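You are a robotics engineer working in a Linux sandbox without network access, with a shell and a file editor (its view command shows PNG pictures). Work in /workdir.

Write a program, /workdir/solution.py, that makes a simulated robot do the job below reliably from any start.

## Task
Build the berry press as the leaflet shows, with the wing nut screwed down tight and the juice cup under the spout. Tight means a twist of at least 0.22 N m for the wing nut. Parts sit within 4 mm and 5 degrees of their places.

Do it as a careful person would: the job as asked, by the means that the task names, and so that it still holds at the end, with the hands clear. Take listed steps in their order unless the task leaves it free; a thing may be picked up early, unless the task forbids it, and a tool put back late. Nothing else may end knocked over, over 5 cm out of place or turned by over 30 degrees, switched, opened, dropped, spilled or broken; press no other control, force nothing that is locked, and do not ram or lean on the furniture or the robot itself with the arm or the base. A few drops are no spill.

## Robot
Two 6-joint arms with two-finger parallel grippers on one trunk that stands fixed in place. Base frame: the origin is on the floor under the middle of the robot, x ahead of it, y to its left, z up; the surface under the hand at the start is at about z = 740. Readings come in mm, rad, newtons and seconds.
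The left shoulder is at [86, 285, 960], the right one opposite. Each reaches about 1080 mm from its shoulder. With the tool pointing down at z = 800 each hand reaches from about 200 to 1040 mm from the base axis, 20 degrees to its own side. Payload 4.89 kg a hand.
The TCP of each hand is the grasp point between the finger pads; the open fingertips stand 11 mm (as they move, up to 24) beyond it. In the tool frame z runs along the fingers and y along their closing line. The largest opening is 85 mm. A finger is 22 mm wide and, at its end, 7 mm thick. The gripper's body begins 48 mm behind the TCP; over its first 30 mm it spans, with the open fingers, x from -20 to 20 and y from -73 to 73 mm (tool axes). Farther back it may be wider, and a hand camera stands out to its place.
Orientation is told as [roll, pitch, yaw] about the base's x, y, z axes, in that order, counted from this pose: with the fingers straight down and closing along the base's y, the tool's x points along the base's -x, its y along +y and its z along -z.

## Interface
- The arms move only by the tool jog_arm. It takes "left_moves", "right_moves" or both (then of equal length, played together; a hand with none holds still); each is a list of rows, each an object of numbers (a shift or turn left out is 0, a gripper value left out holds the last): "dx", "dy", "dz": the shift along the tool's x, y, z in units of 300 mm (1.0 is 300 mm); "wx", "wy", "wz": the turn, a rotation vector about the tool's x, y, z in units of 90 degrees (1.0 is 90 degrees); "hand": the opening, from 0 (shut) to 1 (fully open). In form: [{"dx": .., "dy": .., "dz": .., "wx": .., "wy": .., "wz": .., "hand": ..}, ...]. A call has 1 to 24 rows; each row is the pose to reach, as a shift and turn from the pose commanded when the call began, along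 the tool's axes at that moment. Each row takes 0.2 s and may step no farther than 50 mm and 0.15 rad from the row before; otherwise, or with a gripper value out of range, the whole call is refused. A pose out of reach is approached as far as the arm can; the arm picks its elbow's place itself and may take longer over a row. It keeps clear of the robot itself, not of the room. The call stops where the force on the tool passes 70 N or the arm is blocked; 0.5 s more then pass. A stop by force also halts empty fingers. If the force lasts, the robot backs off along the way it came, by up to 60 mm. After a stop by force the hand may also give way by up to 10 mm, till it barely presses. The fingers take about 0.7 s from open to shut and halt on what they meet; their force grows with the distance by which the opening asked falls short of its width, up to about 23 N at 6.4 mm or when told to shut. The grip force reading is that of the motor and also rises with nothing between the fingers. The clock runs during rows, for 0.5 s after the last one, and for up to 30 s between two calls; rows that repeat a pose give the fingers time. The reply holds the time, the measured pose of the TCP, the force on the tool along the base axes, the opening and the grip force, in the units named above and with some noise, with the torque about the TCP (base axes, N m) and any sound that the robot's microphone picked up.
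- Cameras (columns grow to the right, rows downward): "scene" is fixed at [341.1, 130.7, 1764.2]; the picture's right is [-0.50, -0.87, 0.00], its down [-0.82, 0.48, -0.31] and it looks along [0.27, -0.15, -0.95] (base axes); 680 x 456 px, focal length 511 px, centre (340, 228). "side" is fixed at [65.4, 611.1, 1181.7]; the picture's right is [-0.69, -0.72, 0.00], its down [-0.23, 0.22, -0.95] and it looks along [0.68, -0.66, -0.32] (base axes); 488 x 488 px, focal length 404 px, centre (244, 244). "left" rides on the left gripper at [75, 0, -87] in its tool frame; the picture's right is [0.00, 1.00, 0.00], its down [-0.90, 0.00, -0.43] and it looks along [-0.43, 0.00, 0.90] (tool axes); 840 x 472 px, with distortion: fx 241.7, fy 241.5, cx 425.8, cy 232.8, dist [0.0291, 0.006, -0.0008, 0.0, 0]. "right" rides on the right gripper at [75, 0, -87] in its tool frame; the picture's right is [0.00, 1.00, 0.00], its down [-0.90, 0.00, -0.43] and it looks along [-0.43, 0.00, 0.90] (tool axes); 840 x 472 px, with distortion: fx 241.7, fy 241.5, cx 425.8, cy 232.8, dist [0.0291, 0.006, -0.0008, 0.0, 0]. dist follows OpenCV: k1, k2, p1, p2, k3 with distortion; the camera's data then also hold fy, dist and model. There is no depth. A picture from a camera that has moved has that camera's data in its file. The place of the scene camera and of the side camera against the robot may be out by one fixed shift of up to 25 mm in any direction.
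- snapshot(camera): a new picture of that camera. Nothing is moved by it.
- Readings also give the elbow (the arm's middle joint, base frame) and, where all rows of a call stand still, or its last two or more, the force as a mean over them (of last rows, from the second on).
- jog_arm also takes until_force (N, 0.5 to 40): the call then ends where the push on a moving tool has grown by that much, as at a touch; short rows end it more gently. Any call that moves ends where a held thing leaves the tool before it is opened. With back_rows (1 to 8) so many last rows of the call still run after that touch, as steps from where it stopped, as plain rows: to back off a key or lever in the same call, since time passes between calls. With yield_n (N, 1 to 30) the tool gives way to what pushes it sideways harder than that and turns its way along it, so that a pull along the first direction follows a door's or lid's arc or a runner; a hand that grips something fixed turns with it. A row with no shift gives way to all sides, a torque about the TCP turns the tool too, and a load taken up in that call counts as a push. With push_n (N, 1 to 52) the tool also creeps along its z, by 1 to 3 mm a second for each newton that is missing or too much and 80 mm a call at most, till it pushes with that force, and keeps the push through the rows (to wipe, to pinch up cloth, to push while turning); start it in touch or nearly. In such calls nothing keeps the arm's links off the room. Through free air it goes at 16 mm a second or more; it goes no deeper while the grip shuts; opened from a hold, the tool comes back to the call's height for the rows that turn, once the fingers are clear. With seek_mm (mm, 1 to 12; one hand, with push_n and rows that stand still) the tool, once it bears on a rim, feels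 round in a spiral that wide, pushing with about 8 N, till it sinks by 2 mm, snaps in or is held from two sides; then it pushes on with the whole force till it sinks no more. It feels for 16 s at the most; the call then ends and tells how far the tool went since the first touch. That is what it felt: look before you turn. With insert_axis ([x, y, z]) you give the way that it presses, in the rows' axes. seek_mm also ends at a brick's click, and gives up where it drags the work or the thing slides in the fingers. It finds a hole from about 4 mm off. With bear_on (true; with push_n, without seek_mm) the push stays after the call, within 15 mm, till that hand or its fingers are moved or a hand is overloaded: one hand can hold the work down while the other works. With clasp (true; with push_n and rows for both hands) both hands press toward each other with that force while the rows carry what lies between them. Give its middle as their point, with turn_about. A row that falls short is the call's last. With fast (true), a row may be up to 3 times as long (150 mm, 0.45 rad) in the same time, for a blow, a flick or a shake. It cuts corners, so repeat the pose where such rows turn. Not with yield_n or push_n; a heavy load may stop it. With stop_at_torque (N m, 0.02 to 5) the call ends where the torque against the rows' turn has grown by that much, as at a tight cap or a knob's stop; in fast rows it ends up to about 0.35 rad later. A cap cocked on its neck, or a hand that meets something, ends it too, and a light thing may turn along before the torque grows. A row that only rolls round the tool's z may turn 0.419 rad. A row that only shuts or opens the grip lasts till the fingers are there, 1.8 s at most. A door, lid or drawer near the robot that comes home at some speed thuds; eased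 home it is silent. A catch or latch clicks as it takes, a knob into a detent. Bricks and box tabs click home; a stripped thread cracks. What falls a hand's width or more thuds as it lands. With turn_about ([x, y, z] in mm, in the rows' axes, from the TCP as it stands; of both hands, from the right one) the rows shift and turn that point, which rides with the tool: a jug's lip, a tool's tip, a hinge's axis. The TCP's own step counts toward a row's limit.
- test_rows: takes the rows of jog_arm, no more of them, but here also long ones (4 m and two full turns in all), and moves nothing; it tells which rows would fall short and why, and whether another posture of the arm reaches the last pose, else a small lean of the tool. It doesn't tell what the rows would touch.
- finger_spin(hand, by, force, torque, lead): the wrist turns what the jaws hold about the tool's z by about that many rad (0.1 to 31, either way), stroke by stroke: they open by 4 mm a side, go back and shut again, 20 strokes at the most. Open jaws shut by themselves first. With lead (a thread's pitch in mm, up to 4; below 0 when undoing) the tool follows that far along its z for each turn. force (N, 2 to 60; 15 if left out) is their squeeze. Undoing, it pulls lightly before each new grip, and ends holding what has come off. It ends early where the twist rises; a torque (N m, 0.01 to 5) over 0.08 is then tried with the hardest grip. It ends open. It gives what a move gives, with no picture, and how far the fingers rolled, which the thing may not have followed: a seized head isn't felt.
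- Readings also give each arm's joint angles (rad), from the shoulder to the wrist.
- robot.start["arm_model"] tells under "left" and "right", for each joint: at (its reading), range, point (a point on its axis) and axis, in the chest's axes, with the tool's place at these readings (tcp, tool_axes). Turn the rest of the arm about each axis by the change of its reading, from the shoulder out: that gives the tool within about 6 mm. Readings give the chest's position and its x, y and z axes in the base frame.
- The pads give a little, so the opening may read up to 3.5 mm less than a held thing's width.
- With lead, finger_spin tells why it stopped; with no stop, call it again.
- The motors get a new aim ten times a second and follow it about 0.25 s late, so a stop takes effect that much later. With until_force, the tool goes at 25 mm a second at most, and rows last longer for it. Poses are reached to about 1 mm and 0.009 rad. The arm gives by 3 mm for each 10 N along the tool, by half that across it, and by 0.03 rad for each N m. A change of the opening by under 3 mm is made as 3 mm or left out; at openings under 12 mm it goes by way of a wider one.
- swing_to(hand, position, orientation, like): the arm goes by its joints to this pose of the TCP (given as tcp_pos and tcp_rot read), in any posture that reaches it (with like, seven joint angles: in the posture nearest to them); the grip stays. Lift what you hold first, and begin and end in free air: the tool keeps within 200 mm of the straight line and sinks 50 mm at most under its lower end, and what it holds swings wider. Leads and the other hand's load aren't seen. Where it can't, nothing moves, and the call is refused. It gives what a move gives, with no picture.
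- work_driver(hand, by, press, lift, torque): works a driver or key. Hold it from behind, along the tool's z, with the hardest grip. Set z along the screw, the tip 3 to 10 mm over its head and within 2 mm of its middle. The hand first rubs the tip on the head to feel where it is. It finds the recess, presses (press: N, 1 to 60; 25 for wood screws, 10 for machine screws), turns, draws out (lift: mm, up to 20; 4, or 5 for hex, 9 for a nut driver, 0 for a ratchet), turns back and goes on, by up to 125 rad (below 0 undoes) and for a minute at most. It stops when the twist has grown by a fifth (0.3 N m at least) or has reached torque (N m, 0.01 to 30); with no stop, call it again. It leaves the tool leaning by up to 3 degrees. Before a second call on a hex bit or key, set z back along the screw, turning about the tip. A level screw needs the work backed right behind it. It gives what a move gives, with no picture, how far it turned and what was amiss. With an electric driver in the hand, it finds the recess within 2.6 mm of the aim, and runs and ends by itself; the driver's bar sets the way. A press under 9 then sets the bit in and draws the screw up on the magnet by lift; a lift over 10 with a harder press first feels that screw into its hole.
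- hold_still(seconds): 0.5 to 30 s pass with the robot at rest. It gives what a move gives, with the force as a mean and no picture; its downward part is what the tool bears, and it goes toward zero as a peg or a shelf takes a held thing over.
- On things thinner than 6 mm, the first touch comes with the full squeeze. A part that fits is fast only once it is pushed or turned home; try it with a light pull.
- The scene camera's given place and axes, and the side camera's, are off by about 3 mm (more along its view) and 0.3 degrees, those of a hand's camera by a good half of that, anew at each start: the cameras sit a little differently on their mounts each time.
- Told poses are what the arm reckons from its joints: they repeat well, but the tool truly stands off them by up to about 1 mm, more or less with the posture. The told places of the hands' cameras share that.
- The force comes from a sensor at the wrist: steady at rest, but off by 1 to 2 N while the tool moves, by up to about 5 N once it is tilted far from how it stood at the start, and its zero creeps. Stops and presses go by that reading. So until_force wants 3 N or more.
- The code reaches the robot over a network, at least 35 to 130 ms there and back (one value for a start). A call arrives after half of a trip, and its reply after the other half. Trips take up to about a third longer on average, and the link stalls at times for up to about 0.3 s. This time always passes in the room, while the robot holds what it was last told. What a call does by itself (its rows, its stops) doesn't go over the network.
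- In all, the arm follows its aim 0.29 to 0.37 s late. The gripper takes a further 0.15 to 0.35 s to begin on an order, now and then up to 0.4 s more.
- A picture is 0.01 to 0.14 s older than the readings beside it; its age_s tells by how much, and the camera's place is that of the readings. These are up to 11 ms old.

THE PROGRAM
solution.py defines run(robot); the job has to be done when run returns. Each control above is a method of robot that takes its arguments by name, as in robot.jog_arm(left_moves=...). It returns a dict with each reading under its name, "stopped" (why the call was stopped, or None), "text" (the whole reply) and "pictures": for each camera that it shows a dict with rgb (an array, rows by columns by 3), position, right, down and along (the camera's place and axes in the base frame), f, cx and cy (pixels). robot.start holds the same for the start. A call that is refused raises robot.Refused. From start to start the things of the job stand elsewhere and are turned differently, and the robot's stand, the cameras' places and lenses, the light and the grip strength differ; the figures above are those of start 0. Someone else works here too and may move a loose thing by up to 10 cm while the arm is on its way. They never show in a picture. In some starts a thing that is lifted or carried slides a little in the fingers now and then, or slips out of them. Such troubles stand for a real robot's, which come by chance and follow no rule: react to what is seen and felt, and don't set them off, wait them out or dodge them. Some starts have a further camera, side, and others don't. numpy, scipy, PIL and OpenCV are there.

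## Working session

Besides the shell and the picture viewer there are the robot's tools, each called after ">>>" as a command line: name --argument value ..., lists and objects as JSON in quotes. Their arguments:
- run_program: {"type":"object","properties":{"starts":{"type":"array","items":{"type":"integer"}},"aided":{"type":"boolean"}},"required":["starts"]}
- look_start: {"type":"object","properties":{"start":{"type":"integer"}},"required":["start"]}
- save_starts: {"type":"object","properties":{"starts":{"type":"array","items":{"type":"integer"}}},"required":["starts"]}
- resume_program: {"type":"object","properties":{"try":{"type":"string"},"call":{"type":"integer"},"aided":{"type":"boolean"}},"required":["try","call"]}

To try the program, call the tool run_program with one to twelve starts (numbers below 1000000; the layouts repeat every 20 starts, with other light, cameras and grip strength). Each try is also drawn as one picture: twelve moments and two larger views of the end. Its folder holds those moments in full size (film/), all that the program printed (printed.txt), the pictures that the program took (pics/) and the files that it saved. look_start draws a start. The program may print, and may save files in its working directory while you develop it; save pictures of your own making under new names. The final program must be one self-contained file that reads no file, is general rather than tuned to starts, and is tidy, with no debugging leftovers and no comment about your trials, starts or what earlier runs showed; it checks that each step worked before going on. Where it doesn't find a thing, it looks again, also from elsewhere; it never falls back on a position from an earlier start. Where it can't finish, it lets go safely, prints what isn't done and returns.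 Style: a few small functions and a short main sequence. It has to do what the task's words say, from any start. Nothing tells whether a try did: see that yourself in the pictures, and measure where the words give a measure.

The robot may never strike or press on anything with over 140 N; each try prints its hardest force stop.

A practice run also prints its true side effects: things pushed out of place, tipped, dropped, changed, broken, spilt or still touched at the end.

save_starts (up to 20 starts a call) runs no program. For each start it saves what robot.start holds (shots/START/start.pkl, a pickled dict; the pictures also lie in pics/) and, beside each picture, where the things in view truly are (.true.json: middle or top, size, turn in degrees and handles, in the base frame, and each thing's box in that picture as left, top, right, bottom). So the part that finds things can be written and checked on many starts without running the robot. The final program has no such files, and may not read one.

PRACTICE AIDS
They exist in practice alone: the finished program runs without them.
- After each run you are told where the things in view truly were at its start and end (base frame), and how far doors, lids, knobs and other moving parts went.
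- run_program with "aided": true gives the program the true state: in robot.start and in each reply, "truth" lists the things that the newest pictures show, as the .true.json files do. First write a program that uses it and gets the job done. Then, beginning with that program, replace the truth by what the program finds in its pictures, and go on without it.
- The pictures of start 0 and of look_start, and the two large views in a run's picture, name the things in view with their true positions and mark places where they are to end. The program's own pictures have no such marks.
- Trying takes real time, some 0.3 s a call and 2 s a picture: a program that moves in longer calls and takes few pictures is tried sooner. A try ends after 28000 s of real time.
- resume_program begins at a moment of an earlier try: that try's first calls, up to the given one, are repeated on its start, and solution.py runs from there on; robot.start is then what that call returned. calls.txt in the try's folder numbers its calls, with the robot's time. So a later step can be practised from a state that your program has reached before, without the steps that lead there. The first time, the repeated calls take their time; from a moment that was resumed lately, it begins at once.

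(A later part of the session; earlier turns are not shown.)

```bash
cd /workdir; cat src/d_job.py
```

```text
# ---------------------------------------------------------------- the bench

class Bench:
    """The two arms, and what is known of the things on the table."""

    def __init__(self, robot):
        self.left, self.right = Arm(robot, "left"), Arm(robot, "right")
        self.arm = self.left  # the one at work
        self.press = self.rack = None
        self.sockets = list(SOCKETS)  # those of the rack that still hold a stave
        self.unset = len(SOCKETS)  # how many staves are not yet in the press
        self.bodies = [cylinder(6, FLOOR, ROD_TOP)]  # what stands on the press and hides it
        self.vacated = []  # flat places that parts were taken from
        self.misses = []  # poses at which a fallen part could not be taken
        self.tight = False

    def place(self, x, y, z):
        """A point by its offset from the rod and its height over the table."""
        return np.array([self.press[0, 3] + x, self.press[1, 3] + y, TABLE + z])

    def on_leaflet(self, pose):
        """What seems to lie behind the press is a drawing on the leaflet."""
        return (pose[:2, 3] > self.place(160, -280, 0)[:2]).all()

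    def park(self, arm):
        home = frame((480, 540 * arm.side, CLEAR + 30))
        if apart(arm.pose, home) > 10:
            arm.rise(CLEAR)
            arm.move(home)

    def use(self, arm):
        self.park(self.right if arm is self.left else self.left)
        self.arm = arm

    def travel(self, goal, opening=None, within=3.0):
        """Takes the working hand up, across and down; over the rod, if the way leads near it."""
        arm = self.arm
        near = gap(self.press[:2, 3], arm.pose[:2, 3], goal[:2, 3]) < 190
        tilt = max(norm(tilt_of(arm.pose)), norm(tilt_of(goal)))
        height = max((CLEAR if near else 890) + 150 * max(tilt - 0.45, 0), min(arm.pose[2, 3], goal[2, 3]))
        if arm.origin is not None:
            height = max(height, (CLEAR - 35 if near else 880) + norm(arm.load[:3, 3]))
        arm.rise(height)
        over = shifted(goal, max(height - goal[2, 3], 0) * UP)
        if over[2, 3] > goal[2, 3] + 1:
            arm.move(over, opening=opening)
        arm.move(goal, opening=opening, within=within)

    def hide_press(self, view, pose):
        view.hide(apply(pose, cylinder(95, 74, 76)), TABLE + 50)
        for body in self.bodies:
            view.hide(apply(pose, body))

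    def track_press(self, view):
        """Fits the press anew in this view."""
        cover = view.cover
        self.hide_press(view, self.press)
        pose = best_fit(view, press_shape, [fit([view], press_shape, self.press)], 0.5)
        if pose is None:
            view.cover = cover
            pose = find_press(view)
            if pose is not None:
                self.press = pose
            raise Trouble("the press is not where it was")
        self.press = pose

    def overlooks(self):
        """Views of the press from above, each from another side."""
        arm = self.arm
        for turn in (0, 0.9, -0.9):
            if turn or apart(arm.pose, self.press) > 80:
                self.travel(upright(self.place(0, 0, CLEAR - TABLE), arm.bearing(self.press) + turn))
            arm.rise(CLEAR)
            view = arm.look()
            self.track_press(view)
            yield view


def gap(point, start, end):
    """How near a straight way comes to a point."""
    way = end - start
    return norm(start + way * np.clip((point - start) @ way / max(way @ way, 1e-9), 0, 1) - point)


def survey_press(bench):
    """Finds the press, and learns from it how each hand's camera sits on its mount."""
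    bench.use(bench.left)
    for x, y in ((680, 170), (780, 100), (600, 300), (560, 0), (800, 330)):
        bench.left.rise(CLEAR)
        bench.left.move(frame((x, y, CLEAR + 50)), opening=85)
        bench.press = find_press(bench.left.look())
        if bench.press is not None:
            break
    else:
        raise Trouble("the press is not in sight")
    for arm in (bench.left, bench.right):
        bench.use(arm)
        views = []
        for turn, back, z in ((0, 60, 350), (1.1, 30, 285), (-1.1, 30, 285), (-0.1, 20, 285)):
            yaw = arm.bearing(bench.press) + turn
            bench.travel(upright(bench.place(-back * np.cos(yaw), -back * np.sin(yaw), z), yaw), 85)
            views.append(arm.look())
            bench.hide_press(views[-1], bench.press)
        pose = slide(views[0], press_shape, bench.press, 6)
        for _ in range(2):
            pose = fit(views, press_shape, pose, reaches=(5, 4, 3, 2, 1.5, 1.2), calibrate=True)
            turns = [pose @ upright((0, 0, 0), k * np.pi / 6) for k in range(12 if arm is bench.left else 1)]
            pose = max(turns, key=lambda turn: sum(quality(view, press_shape, turn) for view in views))
        bench.press = pose
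        if min(quality(view, press_shape, bench.press) for view in views) < 0.5:
            raise Trouble("the views of the press do not agree")


# ---------------------------------------------------------------- taking a part

def grip_on(kind, pitch):
    """The hand's pose on a part, in the part's frame, when the hand leans back by the pitch."""
    tip, sin, cos = fingertip(kind.width), np.sin(pitch), np.cos(pitch)
    return frame(((9 - tip) * sin, -61 * (kind is HOOP), kind.clear + tip * cos + 8 * sin), (0, -pitch, 0))


def jaw_opening(kind):
    return kind.width + (26 if kind is HOOP else 18)


def hand_points(kind):
    """Points on the outside of the open gripper and its camera, the fingertips first."""
    half, tip = jaw_opening(kind) / 2, fingertip(kind.width)
    rims = [(9, half, -tip), (9, half + 10, -tip), (11, half + 15, 22 - tip), (12, half + 30, 49 - tip), (40, 70, 70)]
    points = [(x * a, y * b, z) for x, y, z in rims for a in (-1, 0, 1) for b in (-1, 1)]
    return np.array(points + list(product((-100, -55), (-25, 25), (65,))))


def crowding(view, points, obstacles):
    """How deep these points would reach into the obstacles, the tray or the table."""
    depth = sum(np.minimum(radius + 6 - norm(points[:, :2] - pose[:2, 3], axis=1), pose[2, 3] + height + 4 - points[:, 2])
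                .clip(0).sum() for pose, radius, height in obstacles)
    red, green, _ = sample(view.image, view.project(points * (1, 1, 0) + (TABLE + 6) * UP)).T ** 2
    return depth + (np.where(red > 1.08 * green, TRAY, TABLE) + 1 - points[:, 2]).clip(0).sum()


def grips(arm, kind, pose, pitches):
    """The hand poses on the part that the arm reaches, each with how awkward it is."""
    turns = np.arange(0, 2 * np.pi, np.pi / 12)
    if kind is NUT:
        turns = turns[abs(wrap(turns, np.pi)) < 0.55]
    for turn, pitch in product(turns, pitches):
        hand = pose @ upright((0, 0, 0), turn) @ grip_on(kind, pitch)
        if arm.reaches(hand) and arm.reaches(shifted(hand, 60 * UP)):
            yield hand, 25 * pitch + 3 * abs(yaw_of(hand) - yaw_of(arm.pose)) + 12 * (kind is NUT) * abs(wrap(turn, np.pi))


def parts_in_view(bench):
    """A view, and the loose parts in it."""
    view = bench.arm.look()
    bench.hide_press(view, bench.press)
    view.hide(apply(bench.press, cylinder(95, 74, ROD_TOP)))
    return view, [(kind, pose) for kind, pose in find_parts(view) if not bench.on_leaflet(pose)]


def locate(bench, kind):
    """Looks for a loose part of this kind: over the tray first, then all round the press.

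    A second view from aside has to confirm it. If none stands anywhere, one may lie on its side.
    """
    spots = [(-55, -420), (105, -420), (-55, -270), (105, -270), (-55, -560), (105, -560), (-130, -100)]
    spots = [(x, y, 285) for x, y in spots + [(-100, 120), (100, 150), (-100, 300), (100, 300)]]
    spots += [(x, y, 200) for y in (-300, -450, -600) for x in (-120, 0, 105)]
    seen = []
    for x, y, z in spots:
        bench.use(bench.right if y < 0 else bench.left)
        bench.travel(frame(bench.place(x, y, z)), 85)
        view, parts = parts_in_view(bench)
        seen.append(view)
        poses = [pose for found, pose in parts if found is kind]
        if poses:
            bench.travel(frame(bench.place(x - 20, y + np.copysign(70, poses[0][1, 3] - view.tool[1, 3]), z)))
            views = [view, bench.arm.look()]
            for pose in (settle(views, kind, pose) for pose in poses):
                if min(likeness(view, kind, pose) for view in views) > 0.6:
                    return pose
    stand_up(bench, kind, *locate_lying(bench, kind, seen))
    raise Trouble(f"the {kind.name} had fallen over")


def pick(bench, kind, pose, pitches):
    """Takes up the part seen at this pose, looking ever closer in case it is moved."""
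    arm = bench.arm
    yaw = arm.bearing(pose)
    z = 900 if apart(pose, bench.press) > 250 else CLEAR
    bench.travel(upright((*pose[:2, 3], z), yaw) @ frame((45, 0, 0)), 85)
    overhead, parts = parts_in_view(bench)
    pose = min((at for found, at in parts if found is kind), key=lambda at: apart(at, pose), default=pose)
    obstacles = [(at, found.radius, found.height) for found, at in parts if apart(at, pose) > 15]
    obstacles += [(bench.press, 100, 80), (bench.press, 72, ROD_TOP + 20)]
    for look in range(2):
        options = grips(arm, kind, pose, pitches)
        options = [(cost + crowding(overhead, apply(hand, hand_points(kind)), obstacles), hand) for hand, cost in options]
        if not options:
            raise Trouble(f"the {kind.name} is out of reach")
        hand = min(options, key=lambda option: option[0])[1]
        arm.move(shifted(hand, (58 - kind.clear) * pose[:3, 2]), opening=jaw_opening(kind), within=1.0)
        if look == 0:
            pose = find_again([overhead, arm.look()], kind, pose)
    if arm.feel(hand, 5):
        arm.move(shifted(arm.pose, 1.5 * UP))
    now = find_again([arm.look()], kind, pose)
    if apart(now, pose) > 5:
        raise Trouble(f"the {kind.name} has moved")
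    arm.take(pose, kind.width)
    if norm(tilt_of(pose)) < 0.01 and kind.radius > 40:
        bench.vacated.append(pose)
    if apart(pose, bench.press) < 128 + kind.radius:  # out from under the spout or the rim
        arm.move(shifted(arm.pose, 3 * UP))
        arm.feel(shifted(arm.pose, 25 * (pose - bench.press)[:3, 3] * (1, 1, 0) / apart(pose, bench.press)), 5)
    arm.move(shifted(arm.pose, 25 * pose[:3, 2]), arm.holding((*apply(arm.held, 45 * UP)[:2], LOW), yaw_of(arm.pose)))


def carry(bench, kind, at, yaw):
    """Brings a part to a place; low, where it cannot fall far, unless the press is in the way."""
    arm, rod = bench.arm, bench.press[:2, 3]
    low = arm.holding((*at[:2], LOW), yaw)
    hand = np.vstack([apply(pose, hand_points(kind)) for pose in arm.path([low], 20)])
    if gap(rod, arm.held[:2, 3], at[:2]) < 128 + kind.radius or norm(hand[:, :2] - rod, axis=1).min() < 85:
        return bench.travel(arm.holding(at, yaw))
    arm.move(low)
    arm.move(arm.holding(at, yaw))


def set_down(bench, hand):
    """Lowers the load at this pose of the hand until it stands, and lets it go."""
    arm = bench.arm
    bench.travel(shifted(hand, 35 * UP), within=0.7)
    for depth in range(2, 21, 3):
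        if arm.feel(shifted(hand, -depth * UP), 3.5, 4):
            break
    arm.release(min(arm.width + 16, 85))
    arm.back_off()


def fetch(bench, kind, at, heading):
    """Gets a part into a hand that reaches this place; heading gives an arm's yaw there.

    What only the right hand reaches is first set down nearer, if only the left one can deliver it.
    """
    pose = locate(bench, kind)
    choice = PITCHES[2:] if kind is CUP else PITCHES
    for ferried in (False, True):
        for arm in (bench.right, bench.left):
            pitches = [p for p in choice if arm.reaches(arm.holding(at, heading(arm), inv(grip_on(kind, p))))]
            if norm(pose[:2, 3] - arm.base[:2]) < 960 + 80 * (arm is bench.right) and any(grips(arm, kind, pose, pitches)):
                bench.use(arm)
                return pick(bench, kind, pose, pitches)
        if ferried or not bench.vacated:
            raise Trouble(f"neither hand can take the {kind.name} to its place")
        bench.use(bench.right)
        pick(bench, kind, pose, PITCHES)
        pose = bench.vacated[0]
        set_down(bench, bench.right.holding(pose[:3, 3], 0))


# ---------------------------------------------------------------- fitting a part

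def check_load(bench, kind):
    """Sees, in one picture, how the part lies in the fingers and where the press stands."""
    arm, shape = bench.arm, part_shape(kind)
    view = arm.look()
    pads = arm.pose @ frame((0, 0, -15))
    rolls = np.arange(-0.05, 0.26, 0.05) if kind is HOOP else [0]
    slips = [np.r_[-drop * UP, arm.pose[:3, :2] @ (-roll, pitch)]
             for drop, roll, pitch in product(range(-2, 13, 2), rolls, np.arange(-0.15, 0.16, 0.05))]
    guesses = [nudged(pads, slip) @ inv(pads) @ arm.held for slip in slips]
    guess = max(guesses, key=lambda p: quality(view, shape, p, 0.15) - 0.3 * norm(tilt_of(p)))
    pose = best_fit(view, shape, [fit([view], shape, guess, (1.5, 1.5, 1.5, 0.03, 0.03, 0.05 * (kind is NUT)))], 0.4)
    if pose is not None:
        arm.load = inv(arm.pose) @ pose
    if kind is not HOOP:
        arm.load[1, 3] = 0
        view.hide(apply(arm.held, cylinder(kind.radius + 1, 0, kind.height)))
    else:
        for piece in hoop_pieces(0):
            view.hide(apply(arm.held, piece))
    bench.track_press(view)


def feed(arm, at, yaw, rim, end):
    """Lowers the load past a rim to the end height; where it lands on the rim, tries a little aside."""
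    rings = [(0, 0)] + [(r, a) for r, count in ((1.4, 6), (2.8, 10)) for a in np.arange(count) * 2 * np.pi / count]
    for radius, way in rings:
        x, y = at[0] + radius * np.cos(way), at[1] + radius * np.sin(way)
        arm.move(arm.holding((x, y, max(rim + 5, arm.held[2, 3])), yaw), within=0.8)
        for force in (5, 6, 7, 8, 8):
            if not arm.feel(arm.holding((x, y, end), yaw), force) or arm.held[2, 3] < min(end + 10, rim - 4):
                return
            if arm.held[2, 3] > rim - 4:
                break
        arm.move(shifted(arm.pose, 5 * UP))
    raise Trouble("the part does not go in")


def stack(bench, kind, seat):
    """Brings a round part down over the rod, to its seat or as far as the hand can follow it."""
    rim = TABLE + (STAVE_TOP if kind is HOOP else ROD_TOP)
    fetch(bench, kind, bench.place(0, 0, ROD_TOP + 8), lambda arm: arm.bearing(bench.press))
    arm = bench.arm
    yaw = arm.bearing(bench.press)
    beside = (140 + kind.radius) * np.array([0.77, -0.64])
    carry(bench, kind, apply(bench.press, (*beside, ROD_TOP + 30)), yaw)
    arm.move(arm.holding(bench.place(0, 0, ROD_TOP + 30), yaw))
    check_load(bench, kind)
    start = arm.holding(bench.place(0, 0, rim - TABLE + 8), yaw)
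    arm.move(start)
    lowest = LOWEST - (start[2, 3] - rim - 8)
    feed(arm, bench.press[:2, 3], yaw, rim, max(TABLE + seat - 1, lowest))
    arm.release(kind.width + 17)


def see_seated(view, kind, goal):
    """Tells whether the part is seen to sit on the rod at this goal."""
    view.hide(apply(goal, cylinder(6.5, kind.rings[0][1], TABLE + ROD_TOP + 1 - goal[2, 3])))
    shape = part_shape(kind) if kind is NUT else top_shape(kind)
    turns = np.arange(-0.32, 0.33, 0.08) if kind is NUT else [0]
    guesses = [goal @ upright(rise * UP, turn) for rise, turn in product(range(-4, 13, 2), turns)]
    guess = max(guesses, key=lambda pose: quality(view, shape, pose, 0.15))
    pose = best_fit(view, shape, [fit([view], shape, guess, (1, 1, 2, 0.03, 0.03, 0.05 * (kind is NUT)))], 0.42 if kind is NUT else 0.46)
    return (pose is not None and apart(pose, goal) < 3 and abs(pose - goal)[2, 3] < 4 + kind.radius / 15
            and norm(tilt_of(pose)) < 0.08)


def stacked(bench, kind, seat):
    for view in bench.overlooks():
        if see_seated(view, kind, upright(bench.place(0, 0, seat), yaw_of(bench.arm.parted))):
            bench.bodies += hoop_pieces(seat) if kind is HOOP else [cylinder(kind.foot + 1, seat, seat + kind.rings[0][1])]
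            return True
    return False


# ---------------------------------------------------------------- the staves

def pocket(number):
    """A stave's pose in this pocket of the press, counted from the spout."""
    return upright((0, 0, 0), number * np.pi / 6) @ upright((POCKET_RADIUS, 0, STAVE_TOP - STAVE[2]), np.pi / 2)


def locate_rack(bench):
    for x, y in ((30, 230), (-80, 290), (110, 290), (0, 150)):
        bench.travel(frame(bench.place(x, y, CLEAR - TABLE + 30)), 85)
        bench.rack = find_rack(bench.arm.look(), bench.sockets)
        if bench.rack is not None:
            return
    raise Trouble("the rack is not in sight")


def over_stave(pose, hover=28):
    return pose @ frame((0, 0, STAVE[2] + 8 + hover))


def racked_stave(bench):
    """Hovers over the next stave in the rack, and tells how it stands."""
    if not bench.sockets:
        raise Trouble("no stave is left in the rack")
    bench.use(bench.left)
    if bench.rack is None:
        locate_rack(bench)
    socket = frame((*bench.sockets[0], 0))
    bench.travel(over_stave(bench.rack @ socket), 28)
    view, shape = bench.arm.look(), rack_shape(bench.sockets)
    bench.rack = best_fit(view, shape, [fit([view], shape, bench.rack, (2, 2, 0, 0, 0, 0.01))], 0.35)
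    if bench.rack is None:
        raise Trouble("the rack has moved")
    stave = see_stave(view, bench.rack @ socket, 4, 0.3)
    return bench.rack @ socket if stave is None else stave  # where the picture is unclear, the jaws will tell


def next_stave(bench):
    """Hovers over the stave to take: a fallen one, if it can be stood up again, or else one in the rack."""
    for _ in range(3 * (len(bench.sockets) < bench.unset)):
        stave = attempt(regain_stave, bench)
        if stave is not None:
            return stave
        let_go(bench)
    return racked_stave(bench)


def take_stave(bench, stave):
    arm = bench.arm
    arm.move(over_stave(stave, 24), within=1.0)
    if arm.feel(over_stave(stave, 0), 5):
        raise Trouble("the fingers met something beside the stave")
    bench.sockets = [socket for socket in bench.sockets if apart(bench.rack @ frame((*socket, 0)), stave) > 15]
    arm.take(stave, STAVE[1])
    arm.load = frame((arm.load[0, 3], 0, arm.load[2, 3]), (0, Rotation.from_matrix(arm.load[:3, :3]).as_rotvec()[1], 0))


def carry_round(bench, goal, yaw, radius):
    """Carries a stave low, outside the ring of pockets, to the side of the press where its goal lies."""
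    arm, here = bench.arm, bench.arm.held
    low, high = TRAY + 40, TABLE + FLOOR + 18
    first = np.arctan2(*(here - bench.press)[1::-1, 3])
    sweep = wrap(np.arctan2(*(goal - bench.press)[1::-1, 3]) - first)
    way = [(*here[:2, 3], low), (here[0, 3], bench.press[1, 3] + 140, low)] if here[1, 3] > bench.press[1, 3] + 165 else []
    way += [(*(way[-1][:2] if way else here[:2, 3]), high)]
    arm.move(arm.holding(way[0], yaw_of(arm.pose)))
    goals = [arm.holding(at, yaw_of(arm.pose)) for at in way[1:]]
    for share in np.linspace(0, 1, int(abs(sweep) / 0.3) + 2):
        angle = first + share * sweep
        at = bench.place(radius * np.cos(angle), radius * np.sin(angle), high - TABLE)
        goals.append(arm.holding(at, yaw_of(arm.pose) + share * (yaw - yaw_of(arm.pose))))
    arm.move(*goals)


def sink_stave(arm, at, yaw):
    """Lowers the stave into its pocket, stirring it if it catches in the funnel; tells whether it is in."""
    rim = TABLE + FLOOR
    arm.move(arm.holding((*at, rim + 18), yaw), within=0.9)
    end = arm.holding((*at, LOWEST + arm.load[2, 3]), yaw)
    if arm.feel(end, 5) and arm.held[2, 3] > rim - 6:
        caught = arm.held[2, 3]
        stir = [np.r_[min(a, 2.5) * np.cos(a), min(a, 2.5) * np.sin(a), -4, 0, 0, 0] for a in np.arange(1, 19) * np.pi / 6]
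        arm.jog(stir + [np.r_[0, 0, -4, 0, 0, 0]] * 2)
        if caught - arm.held[2, 3] < 2.5:
            if abs(caught - rim) < 7:
                arm.load = arm.load @ frame((0, 0, rim - 0.5 - arm.held[2, 3]))
            return False
        arm.feel(shifted(arm.pose, (LOWEST - arm.pose[2, 3]) * UP), 6)
    return arm.held[2, 3] < rim - 4.5


def set_stave(bench, number):
    """Takes a stave, carries it round the press and stands it in a pocket."""
    take_stave(bench, next_stave(bench))
    arm, outside = bench.arm, pocket(number) @ frame((0, -22, 40))
    yaw = wrap(yaw_of(bench.press @ outside), np.pi)
    carry_round(bench, bench.press @ outside, yaw, POCKET_RADIUS + 22)
    for trial in range(8):
        view = arm.look()
        arm.load = inv(arm.pose) @ see_held_stave(view, arm.held)
        view.hide(apply(arm.held, box(STAVE + 2)))
        bench.track_press(view)
        goal = bench.press @ pocket(number)
        aside = 1.3 * (trial > 1) * np.array([np.cos(2.4 * trial), np.sin(2.4 * trial)])
        if sink_stave(arm, goal[:2, 3] + aside, yaw + wrap(yaw_of(goal) - yaw, np.pi)):
            return arm.release(18)
        arm.move(shifted(arm.pose, 24 * UP))
        arm.move(arm.holding((bench.press @ outside)[:3, 3], yaw))
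    raise Trouble("the stave does not go in")


def stave_set(bench, number):
    if apart(bench.left.parted, bench.press @ pocket(number)) > 8:
        return False
    for view in bench.overlooks():
        goal = bench.press @ pocket(number)
        pose = see_stave(view, goal, 8, 0.55)
        if pose is not None and apart(pose, goal) < 3.5:
            bench.bodies.append(apply(pocket(number) @ frame((0, 0, 22)), box(STAVE + (2, 2, -22))))
            bench.unset -= 1
            return True
    return False


# ---------------------------------------------------------------- the nut and the cup

def screw_down(bench):
    """Turns the nut by half turns until it bears on the washer, then draws it tight."""
    arm = bench.left
    arm.parted = bench.arm.parted
    bench.use(arm)
    next(bench.overlooks())
    last = arm.bearing(bench.press) - np.pi / 2
    yaw = last + (yaw_of(arm.parted) - last - 0.2) % np.pi + 0.2
    hub = bench.place(0, 0, SEAT_NUT + 28.5)
    arm.move(upright((*hub[:2], CLEAR), yaw), opening=85)
    for stroke in range(20):
        arm.move(upright(hub, yaw), within=0.7)
        zero = arm.twist
        arm.grip(0)
        if abs(arm.width - NUT.width) > 4:
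            arm.release(85)
            raise Trouble("the jaws did not close on the hub of the nut")
        turn = np.linspace(0, last - yaw, int((yaw - last) / 0.26) + 2)[1:]
        if arm.jog([np.r_[0, 0, 0, 0, 0, angle] for angle in turn], push_n=3, stop_at_torque=0.12):
            break
        arm.release(85)
        arm.jog([np.r_[0, 0, 0, 0, 0, angle] for angle in np.linspace(0, np.pi, 10)[1:]])
        yaw = last + np.pi
    for _ in range(40):
        if abs(arm.twist - zero) >= TIGHT:
            bench.tight = True
            break
        arm.jog([np.r_[0, 0, 0, 0, 0, -0.03]] * 2)
    arm.release(85)


def screwed_down(bench):
    return bench.tight and stacked(bench, NUT, SEAT_NUT)


def set_cup(bench):
    """Slides the cup in under the spout."""
    def heading(arm):
        inward = yaw_of(bench.press @ upright((0, 0, 0), np.pi))
        return np.clip(arm.bearing(bench.press), inward - 0.4, inward + 0.4)

    def hand(distance, z):
        return bench.arm.holding(apply(bench.press, (distance, 0, z)), heading(bench.arm))

    fetch(bench, CUP, apply(bench.press, (CUP_DISTANCE + 21, 0, 60)), heading)
    arm = bench.arm
    carry(bench, CUP, apply(bench.press, (CUP_DISTANCE + 40, 0, 130)), heading(arm))
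    check_load(bench, CUP)
    arm.move(hand(CUP_DISTANCE + 22, 40), within=0.7)
    for distance, z in ((22, 15), (13, 9.5), (0, 8)):
        if arm.feel(hand(CUP_DISTANCE + distance, z), 4):
            arm.move(hand(CUP_DISTANCE + 22, 16))
            raise Trouble("the cup met something on its way in")
    arm.move(hand(CUP_DISTANCE, 8), within=0.5)
    arm.feel(hand(CUP_DISTANCE, TONGUE - 3), 3, 2)
    arm.release(72)
    arm.move(shifted(arm.pose, bench.press[:3, :3] @ (12, 0, 50)))
    arm.move(shifted(arm.pose, bench.press[:3, :3] @ (25, 0, 70)))


def cup_set(bench):
    arm = bench.arm
    goal = bench.press @ frame((CUP_DISTANCE, 0, TONGUE))
    if apart(arm.pose, goal) > 60:
        bench.travel(upright(apply(goal, (40, 0, 160)), arm.bearing(goal)))
    view, shape = arm.look(), part_shape(CUP)
    bench.track_press(view)
    goal = bench.press @ frame((CUP_DISTANCE, 0, TONGUE))
    pose = best_fit(view, shape, [fit([view], shape, slide(view, shape, goal, 8))], 0.45)
    return pose is not None and apart(pose, goal) < 3.5
```

```bash
cd /workdir; cat src/e_right.py src/f_run.py src/z_dev.py
```

```text
# ---------------------------------------------------------------- standing a fallen part up
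# The hand and the part are modelled as balls (x, y, z, radius), all else as convex solids.

Grip = namedtuple("Grip", "pose width cost")  # the hand's pose in a fallen part's frame


def solids(bench):
    """What is in the hand's way, as the planes of convex bodies; floors are set a little low."""
    press = [cylinder(81, -30, 4), cylinder(46, 0, 55), cylinder(95.5, 53, 75, 8), cylinder(71, 53, FLOOR),
             box((50, 30, 22)) + (100, 0, 51)]
    bodies = [apply(bench.press, body) for body in press + bench.bodies]
    bodies += [box((4000, 4000, -200)) + (TABLE - 1.5) * UP, box((330, 300, -40)) + bench.place(0, -350, 10.5)]
    if bench.rack is not None:
        leaflet = apply(frame((190, -220, -12), (0, 0.42, 0)), box((200, 560, 330)) + (100, 0, 0))
        wall = box((2000, 400, 1000)) + (0, 500, -20)
        rack = [leaflet, wall, box((220, 185, -40)) - 1.5 * UP] + [box((33, 21, 24)) + (x, y, 0) for x, y in SOCKETS]
        bodies += [apply(bench.rack, body) for body in rack + [box(STAVE) + (x, y, 0) for x, y in bench.sockets]]
    hulls = [np.unique(ConvexHull(body).equations.round(5), axis=0) for body in bodies]
    return np.array([np.resize(hull, (max(map(len, hulls)), 4)) for hull in hulls])


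def gaps(world, balls, among=1):
    """How near each solid comes to the balls; with among=0, each ball to the solids."""
    return ((world[..., :3] @ balls[:, :3].T + world[..., 3:]).max(1) - balls[:, 3]).min(among)


def placed(pose, balls):
    return np.c_[apply(pose, balls[:, :3]), balls[:, 3]]


def hand_balls(width):
    """The gripper, opened to take this width, and its camera."""
    finger = ((3.5, 3.5, 7.5), (5, 12, 6), (8, 24, 3), (12, 38, 0), (15, 54, 0))
    half = [(x, width / 2 + 7 + radius, z - fingertip(width), radius) for radius, z, out in finger for x in {-out, 0, out}]
    half += [(0, 20, 68, 21), (0, 50, 68, 21), (0, 20, 105, 40), (0, 0, 160, 48), (-92, 17, 73, 8), (-77, 0, 90, 25)]
    return np.vstack([half, np.multiply(half, (1, -1, 1, 1))])


def part_balls(kind):
    radius = min(kind.foot, kind.height / 2)
    return np.array([(0, 0, z, radius) for z in np.linspace(-1, 1, 11) * (kind.height / 2 - radius)])


def fallen_grips(kind):
    """The ways to hold a part: at various heights, slanted against its axis and more or less deep."""
    if kind is PLANK:
        holds = [(z, width, turn) for z in (45, 33, 17, 0) for width, turn in ((10, 0), (22, np.pi / 2))]
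    else:
        holds = [(4 * (kind in (NUT, CUP)), 71 if kind is NUT else kind.width, np.pi / 2)]
    for (z, width, turn), slant, depth in product(holds, np.radians(np.arange(-90, 91, 6)), (-4, -2.5, -1, 1, 4, 8, 13)):
        sin, cos = abs(np.sin(slant)), np.cos(slant)
        if depth * sin + 11 * cos > 2 and (kind.height / 2 - z) * cos + depth < 42:
            pose = upright(z * UP, turn) @ frame(turn=(0, slant, 0)) @ frame((0, 0, fingertip(width) - depth))
            yield Grip(pose, width, 1.4 * max(8 - depth, 0) + 2 * abs(slant))


def equals(kind, pose):
    """The poses in which a part would look the same, each with a cost: it is rather not turned over."""
    turns = (0, np.pi) if kind in (PLANK, NUT) else (0, 0.35, -0.35, np.pi, np.pi + 0.35, np.pi - 0.35)
    flips = (0, np.pi) if kind in (PLANK, SPACER) else (0,)
    return [(pose @ frame(turn=(flip, 0, 0)) @ upright((0, 0, 0), turn), 3 * flip) for flip in flips for turn in turns]


def destinations(bench, kind):
    """Where a fallen part may be put, each with a cost: upright, or else laid out handily in the open."""
    stands = [bench.place(-90, -120, 0)] + [pose[:3, 3] for pose in bench.vacated if kind is not PLANK]
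    ends = [(upright(at + kind.height / 2 * UP, yaw), 0) for at in stands for yaw in np.arange(12) * np.pi / 6]
    beds = [bench.place(-135, -100, 0)] if kind is PLANK else stands
    for at, yaw, roll in product(beds, (0, np.pi), np.arange(4) * np.pi / 2):
        height = kind.foot + 6 * (kind is PLANK) * abs(np.sin(roll))
        ends.append((lying(at + height * UP, yaw) @ upright((0, 0, 0), roll), 40))
    return ends


def hindrance(arm, world, hand, width):
    """How awkward a pose of the hand is, with the way to it; infinite if it cannot be had.

    Only on the last stretch, where the hand feels its way, may it come close enough to graze something.
    """
    if hand[2, 2] < 0.46 or not (arm.reaches(hand, 2.8) and arm.reaches(shifted(hand, 100 * UP), 2.8)):
        return np.inf
    balls = np.vstack([placed(hand, hand_balls(width)), np.c_[arm.wrist(hand), (55, 55, 60)]])
    way = [back * hand[:3, 2] + rise * UP for back, rise in ((0, 0), (12, 0), (28, 0), (BACK, 0), (BACK, 35), (BACK, 80))]
    last, first = (gaps(world, np.vstack([balls + np.r_[step, 0] for step in part])) for part in (way[:2], way[2:]))
    if last.min() < -2 or first.min() < 2:
        return np.inf
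    crowded = (7 - np.minimum(first, last)).clip(0).sum() + 25 * (2 - last).clip(0).sum()
    return crowded + 6 * norm(tilt_of(hand)) ** 2 + 2 * abs(yaw_of(hand) - arm.bearing(hand))


def plan_righting(bench, world, kind, pose):
    """The best arm and grip for a fallen part, its pose as that grip takes it, and where to put it."""
    starts = [(grip.cost + extra + hindrance(arm, world, start @ grip.pose, grip.width), arm, grip, start)
              for start, extra in equals(kind, pose) for grip in fallen_grips(kind) for arm in (bench.left, bench.right)]
    ends, least, plan = destinations(bench, kind), np.inf, None
    for cost, arm, grip, start in sorted(starts, key=lambda option: option[0]):
        for end, extra in ends:
            if cost + extra < least:
                total = cost + extra + hindrance(arm, world, end @ grip.pose, grip.width)
                if total < least:
                    least, plan = total, (arm, grip, start, end)
    if plan is None:
        raise Trouble(f"no hand can get at the fallen {kind.name}")
    return plan


def take_fallen(bench, kind, pose, views, grip):
    arm, off = bench.arm, grip.pose @ frame((0, 0, BACK))
    bench.travel(pose @ off, grip.width + 14)
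    view = arm.look()
    pose = fit_fallen(views + [view], kind, pose, (2, 2, 1, 0.02, 0.02, 0.02))
    if quality(view, fallen_shape(kind), pose, 0.15) < 0.25:
        raise Trouble(f"the fallen {kind.name} is no longer where it was seen")
    arm.move(pose @ off, within=0.8)
    try:
        if arm.feel(pose @ grip.pose, 5):
            if norm((arm.pose - pose @ grip.pose)[:3, 3]) > 5:
                raise Trouble(f"the fingers met something beside the fallen {kind.name}")
            arm.move(arm.pose @ frame((0, 0, 1)))
        arm.take(pose @ frame(-kind.height / 2 * UP), grip.width)
    except Trouble:
        arm.back_off()
        raise
    arm.load[1, 3] = 0


def way_out(bench, world, kind):
    """The short shift that best frees the held part, so that it can be lifted."""
    arm, middle = bench.arm, bench.arm.held @ frame(kind.height / 2 * UP)
    if abs(middle[2, 2]) > 0.85:
        return 30 * middle[:3, 2] * np.sign(middle[2, 2])
    balls = np.vstack([placed(middle, part_balls(kind)), placed(arm.pose, hand_balls(arm.width - 14))])

    def scraping(shift):
        way = [shift * far / norm(shift) for far in np.arange(4, norm(shift), 8)] + [shift + z * UP for z in range(4, 100, 8)]
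        return sum((2 - gaps(world, balls + np.r_[step, 0])).clip(0).sum() for step in way) + 0.1 * norm(shift)

    return min((far * np.array([np.cos(way), np.sin(way), 0]) + rise * UP
                for far, way, rise in product((0, 20, 45, 75), np.arange(12) * np.pi / 6, (4, 15, 30))), key=scraping)


def stand_up(bench, kind, pose, views):
    """Takes up a fallen part and stands it in the open, or else lays it out for that; tells how it was left."""
    world = solids(bench)
    bench.misses.append(pose)
    arm, grip, pose, end = plan_righting(bench, world, kind, pose)
    bench.use(arm)
    take_fallen(bench, kind, pose, views, grip)
    bench.misses.pop()
    arm.origin = end @ frame(-kind.height / 2 * UP) @ inv(arm.load)
    arm.feel(shifted(arm.pose, way_out(bench, world, kind)), 8)
    set_down(bench, arm.origin)
    return arm.parted


def doubt(bench, pose):
    """What speaks against a find: each time that nothing could be taken there."""
    return 0.06 * sum(apart(pose, miss) < 20 for miss in bench.misses)


def locate_lying(bench, kind, seen):
    """Searches the views for a round part on its side, and looks at the likely ones from closer by."""
    finds = [(lying_score([view], kind, pose) - doubt(bench, pose), view, pose)
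             for view in seen for pose in find_lying(view, kind) if not bench.on_leaflet(pose)]
    for _, view, pose in sorted(finds, key=lambda find: -find[0])[:5]:
        bench.use(view.arm)
        views = [view]
        for y in (-45, 45):
            z = 940 if apart(pose, bench.press) > 270 else CLEAR
            bench.travel(frame((pose[0, 3] + 25, pose[1, 3] + y, z)), 85)
            views.append(parts_in_view(bench)[0])
            pose = fit(views, fallen_shape(kind), pose, (20, 20, 6, 0.15, 0.15, 0.3), (5, 4, 3, 2, 1.5, 1.2))
        if lying_score(views, kind, pose) > (0.47 if kind is NUT else 0.6):
            return pose, views
    raise Trouble(f"no {kind.name} is in sight")


def hide_known(bench, view):
    """Marks the press and the staves that are where they belong."""
    view.hide(apply(bench.press, cylinder(97, 74, 76)), TABLE + 60)
    for body in bench.bodies[:1] + bench.bodies[2:]:
        view.hide(apply(bench.press, body + 0.15 * (body - body.mean(0)) * (1, 1, 0)), 9999)
    for x, y in bench.sockets:
        view.hide(apply(bench.rack, box(STAVE + (6, 6, -18)) + (x, y, 20)), 9999)


def stave_merit(bench, world, views, pose):
    """How well the views show a stave at this pose, its upper end above all, and how well it could rest there."""
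    tops = [quality(view, stave_shape, pose @ frame(-STAVE[2] / 2 * UP)) for view in views]
    top = max(np.sum(tops) / (np.count_nonzero(tops) + 1) - 0.4, 0)
    air = gaps(world, placed(pose, part_balls(PLANK)), 0)
    sunk, afloat, on_tray = np.clip(-air - 1, 0, 7).mean(), max(air.min() - 8, 0), pose[1, 3] < bench.press[1, 3] - 185
    return stave_scores(views, pose[None])[0] + top - 0.04 * sunk - 0.02 * afloat - 0.3 * on_tray - doubt(bench, pose)


def locate_stave(bench):
    """Looks from all round the press for a stave that is neither in the press nor in the rack."""
    bench.use(bench.left)
    locate_rack(bench)
    views, jitter = [], 20 * np.sin(2.4 * len(bench.misses))
    for x, y, yaw in ((70, 290, 0), (-60, 270, 0), (-40, 130, 0), (-75, 0, 0), (-60, -130, 0), (75, -150, 0),
                      (110, -150, -1.5), (130, 20, -1.5), (120, 180, -1.5), (0, 85, -1.5)):
        bench.travel(upright(bench.place(x, y + jitter, CLEAR - TABLE), yaw), 85)
        views.append(bench.arm.look())
        hide_known(bench, views[-1])
    world, poses = solids(bench), find_fallen(views, bench.place(0, 110, 0))
    merits = [stave_merit(bench, world, views, pose) for pose in poses]
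    if max(merits, default=0) < 0.42:
        raise Trouble("the fallen stave is not in sight")
    return poses[np.argmax(merits)], views


def regain_stave(bench):
    """Stands a fallen stave up, hovers over it and tells how it stands."""
    for _ in range(2):
        pose = stand_up(bench, PLANK, *locate_stave(bench))
        if pose[2, 2] > 0.5:
            bench.use(bench.left)
            pose = upright((*pose[:2, 3], TABLE), wrap(yaw_of(pose), np.pi))
            bench.travel(over_stave(pose), 28)
            pose = see_stave(bench.arm.look(), pose, 8, 0.45)
            if pose is not None:
                return pose
    raise Trouble("the fallen stave does not stay upright")


# ---------------------------------------------------------------- the job

def let_go(bench):
    """Puts back what the working hand still holds."""
    if bench.arm.origin is not None:
        set_down(bench, bench.arm.origin)


def achieve(bench, do, done, *arguments):
    """Makes several attempts at a step, and tells whether it is then seen to be done."""
    for _ in range(ATTEMPTS):
        attempt(do, bench, *arguments)
        attempt(let_go, bench)
        if attempt(done, bench, *arguments):
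            return True
    return False


def run(robot):
    bench = Bench(robot)
    steps = [("finding the press", survey_press, lambda bench: bench.press is not None)]
    steps += [("pressing board", stack, stacked, BOARD, FLOOR)]
    steps += [(f"stave {k + 1}", set_stave, stave_set, n) for k, n in enumerate((6, 5, 7, 4, 8, 3, 9, 2, 10, 1, 11, 0))]
    steps += [("hoop", stack, stacked, HOOP, SEAT_HOOP)]
    steps += [(f"spacer {k + 1}", stack, stacked, SPACER, FLOOR + BOARD.height + k * SPACER.height) for k in range(3)]
    steps += [("washer", stack, stacked, WASHER, SEAT_NUT - WASHER.height),
              ("wing nut", stack, stacked, NUT, SEAT_NUT + 10),
              ("tightening the nut", screw_down, screwed_down),
              ("juice cup", set_cup, cup_set)]
    while steps and achieve(bench, *steps[0][1:]):
        steps.pop(0)
    for arm in (bench.left, bench.right):
        attempt(bench.park, arm)
    print("Not done: " + ", ".join(step[0] for step in steps) if steps else "The press is built.")


# ======== dev wrapper ========
import pickle as _pk, time as _time, traceback as _tb
_N = []; _T = []; _V = []; _S = {'n': 0, 't': 0, 'truth': None, 'depth': 0}
_print = print
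def _flush(): open('notes.txt', 'w').write('\n'.join(_N) + '\n')
def note(*a): _N.append('%4d %6.1f ' % (_S['n'], _S['t']) + '  ' * _S['depth'] + ' '.join(map(str, a))); _flush()
def print(*a): note('PRINT', *a); _print('%.0f' % _S['t'], *a)
def _f(x):
    if isinstance(x, np.ndarray) and x.shape == (4, 4):
        return '[%.1f %.1f %.1f y%.3f t%.3f,%.3f]' % (*x[:3, 3], yaw_of(x), *tilt_of(x)[:2])
    if isinstance(x, Kind): return x.name
    if isinstance(x, View): return 'v%d' % x.n
    if isinstance(x, Arm): return x.name
    if isinstance(x, Bench) or callable(x): return ''
    if isinstance(x, (list, tuple)): return '(' + ' '.join(map(_f, x)) + ')'
    if isinstance(x, np.ndarray): return str(x.round(2).tolist()) if x.size < 8 else 'arr'
    if isinstance(x, float): return '%.3f' % x
    return str(x)
class _Proxy:
    def __init__(s, r): s.r = r; s.start = r.start; s.Refused = r.Refused
    def __getattr__(s, k):
        def call(**kw):
            r = getattr(s.r, k)(**kw); _S['n'] += 1; _S['t'] = r.get('time', _S['t'])
            if r.get('truth'): _S['truth'] = r['truth']
            _T.append({a: b for a, b in r.items() if a != 'pictures'})
            if k != 'snapshot':
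                n = 'left' if 'left_moves' in kw else 'right'
                extra = ' / '.join(l[:70] for l in r['text'].split('\n') if l.startswith(('heard', 'stopped', 'row', 'fell')))
                if extra: note('!', n, r[n + '_tcp_pos'], 'F', r[n + '_wrist_force'], 'w', r[n + '_grip_width'], extra)
            return r
        return call
def _trace(owner, name, after=None, enter=False):
    fn = owner[name] if isinstance(owner, dict) else getattr(owner, name)
    def w(*a, **k):
        if enter: note('>', name, *map(_f, a)); _S['depth'] += 1
        try: r = fn(*a, **k)
        finally: _S['depth'] -= enter
        if after: after(r, *a, **k)
        return r
    owner.__setitem__(name, w) if isinstance(owner, dict) else setattr(owner, name, w)
def _true(name, pose):
    ts = [t for t in _S['truth'] or [] if t['name'].startswith(name[:4])]
    if not ts: return ''
    t = min(ts, key=lambda t: norm(np.array(t['centre'][:2]) - pose[:2, 3]))
    return 'TRUE %s t%s' % (t['centre'], t['tilt'])
def _look(v, arm):
    v.n = _S['n']; _V.append(dict(n=v.n, arm=arm.name, pose=arm.pose, width=arm.width, mount=arm.mount, load=arm.load))
def _best(r, view, shape, poses, least):
    q = max([(quality(view, shape, p, .15), i) for i, p in enumerate(poses)], default=(0, None))
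    note('fit', _f(view), shape.__name__[:6], '%.2f' % q[0], 'OK' if r is not None else 'NO', '' if q[1] is None else _f(poses[q[1]]))
_G = globals()
_trace(Arm, 'look', _look)
_trace(_G, 'best_fit', _best)
_trace(_G, 'find_parts', lambda r, v: note('parts', _f(v), *['%s%s %.2f' % (k.name[:4], _f(p), likeness(v, k, p)) for k, p in r]))
_trace(_G, 'find_again', lambda r, vs, k, p: note('again', _f(vs), _f(r), '%.2f' % likeness(vs[-1], k, r), _true(k.name, r)))
_trace(_G, 'survey_press', lambda r, b: note('mounts', _f(b.left.mount), _f(b.right.mount), _f(b.press)))
_trace(_G, 'check_load', lambda r, b, k: note('load', _f(b.arm.load), _f(b.arm.pose @ b.arm.load), _true(k.name, b.arm.pose)))
_trace(Arm, 'take', lambda r, arm, p, w: note('take', _f(arm.pose), 'w', arm.width, 'load', _f(arm.load)))
_trace(Arm, 'release', lambda r, arm, o: note('release', _f(arm.pose)))
def _near(name, pose):
    ts = [t for t in _S['truth'] or [] if t['name'].startswith(name[:4])]
    if not ts: return ''
    t = min(ts, key=lambda t: norm(np.array(t['centre']) - pose[:3, 3]))
    return 'TRUE %s t%s y%s' % (t['centre'], t['tilt'], t.get('yaw'))
def _m(p): return '<%.1f %.1f %.1f az%.2f el%.1f roll%.0f>' % (*p[:3, 3], np.arctan2(p[1, 2], p[0, 2]), np.degrees(np.arcsin(p[2, 2].clip(-1, 1))), np.degrees(np.arctan2(p[2, 0], p[2, 1])))
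_trace(_G, 'locate_stave', lambda r, b: note('STRAY', _m(r[0]), '%.2f' % stave_scores(r[1], r[0][None])[0], _f(r[1]), _near('stave', r[0])))
_trace(_G, 'locate_lying', lambda r, b, k, vs: note('LYING', k.name, _m(r[0]), '%.2f' % lying_score(r[1], k, r[0]), _f(r[1]), _near(k.name, r[0])))
_trace(_G, 'plan_righting', lambda r, b, w, k, p: note('PLAN', r[0].name, 'w', r[1].width, 'c%.0f' % r[1].cost, _f(r[2] @ r[1].pose), '->', _m(r[3]), _f(r[3] @ r[1].pose)))
_trace(_G, 'way_out', lambda r, *a: note('out', _f(r)))
_trace(_G, 'stand_up', lambda r, *a: note('left as', _m(r)))
_trace(_G, 'feed', lambda r, arm, *a: note('fed', _f(arm.held)))
_trace(_G, 'achieve', lambda r, *a: note('=' * 8, r), enter=True)
_run = run
def run(robot):
    t0 = _time.time()
    try: _run(_Proxy(robot))
    except Exception: note(_tb.format_exc()); _print(_tb.format_exc()[-600:])
    finally: _pk.dump(_T, open('trace.pkl', 'wb')); _pk.dump(_V, open('views.pkl', 'wb')); _print('sim', _S['t'], 'real', round(_time.time() - t0))
```

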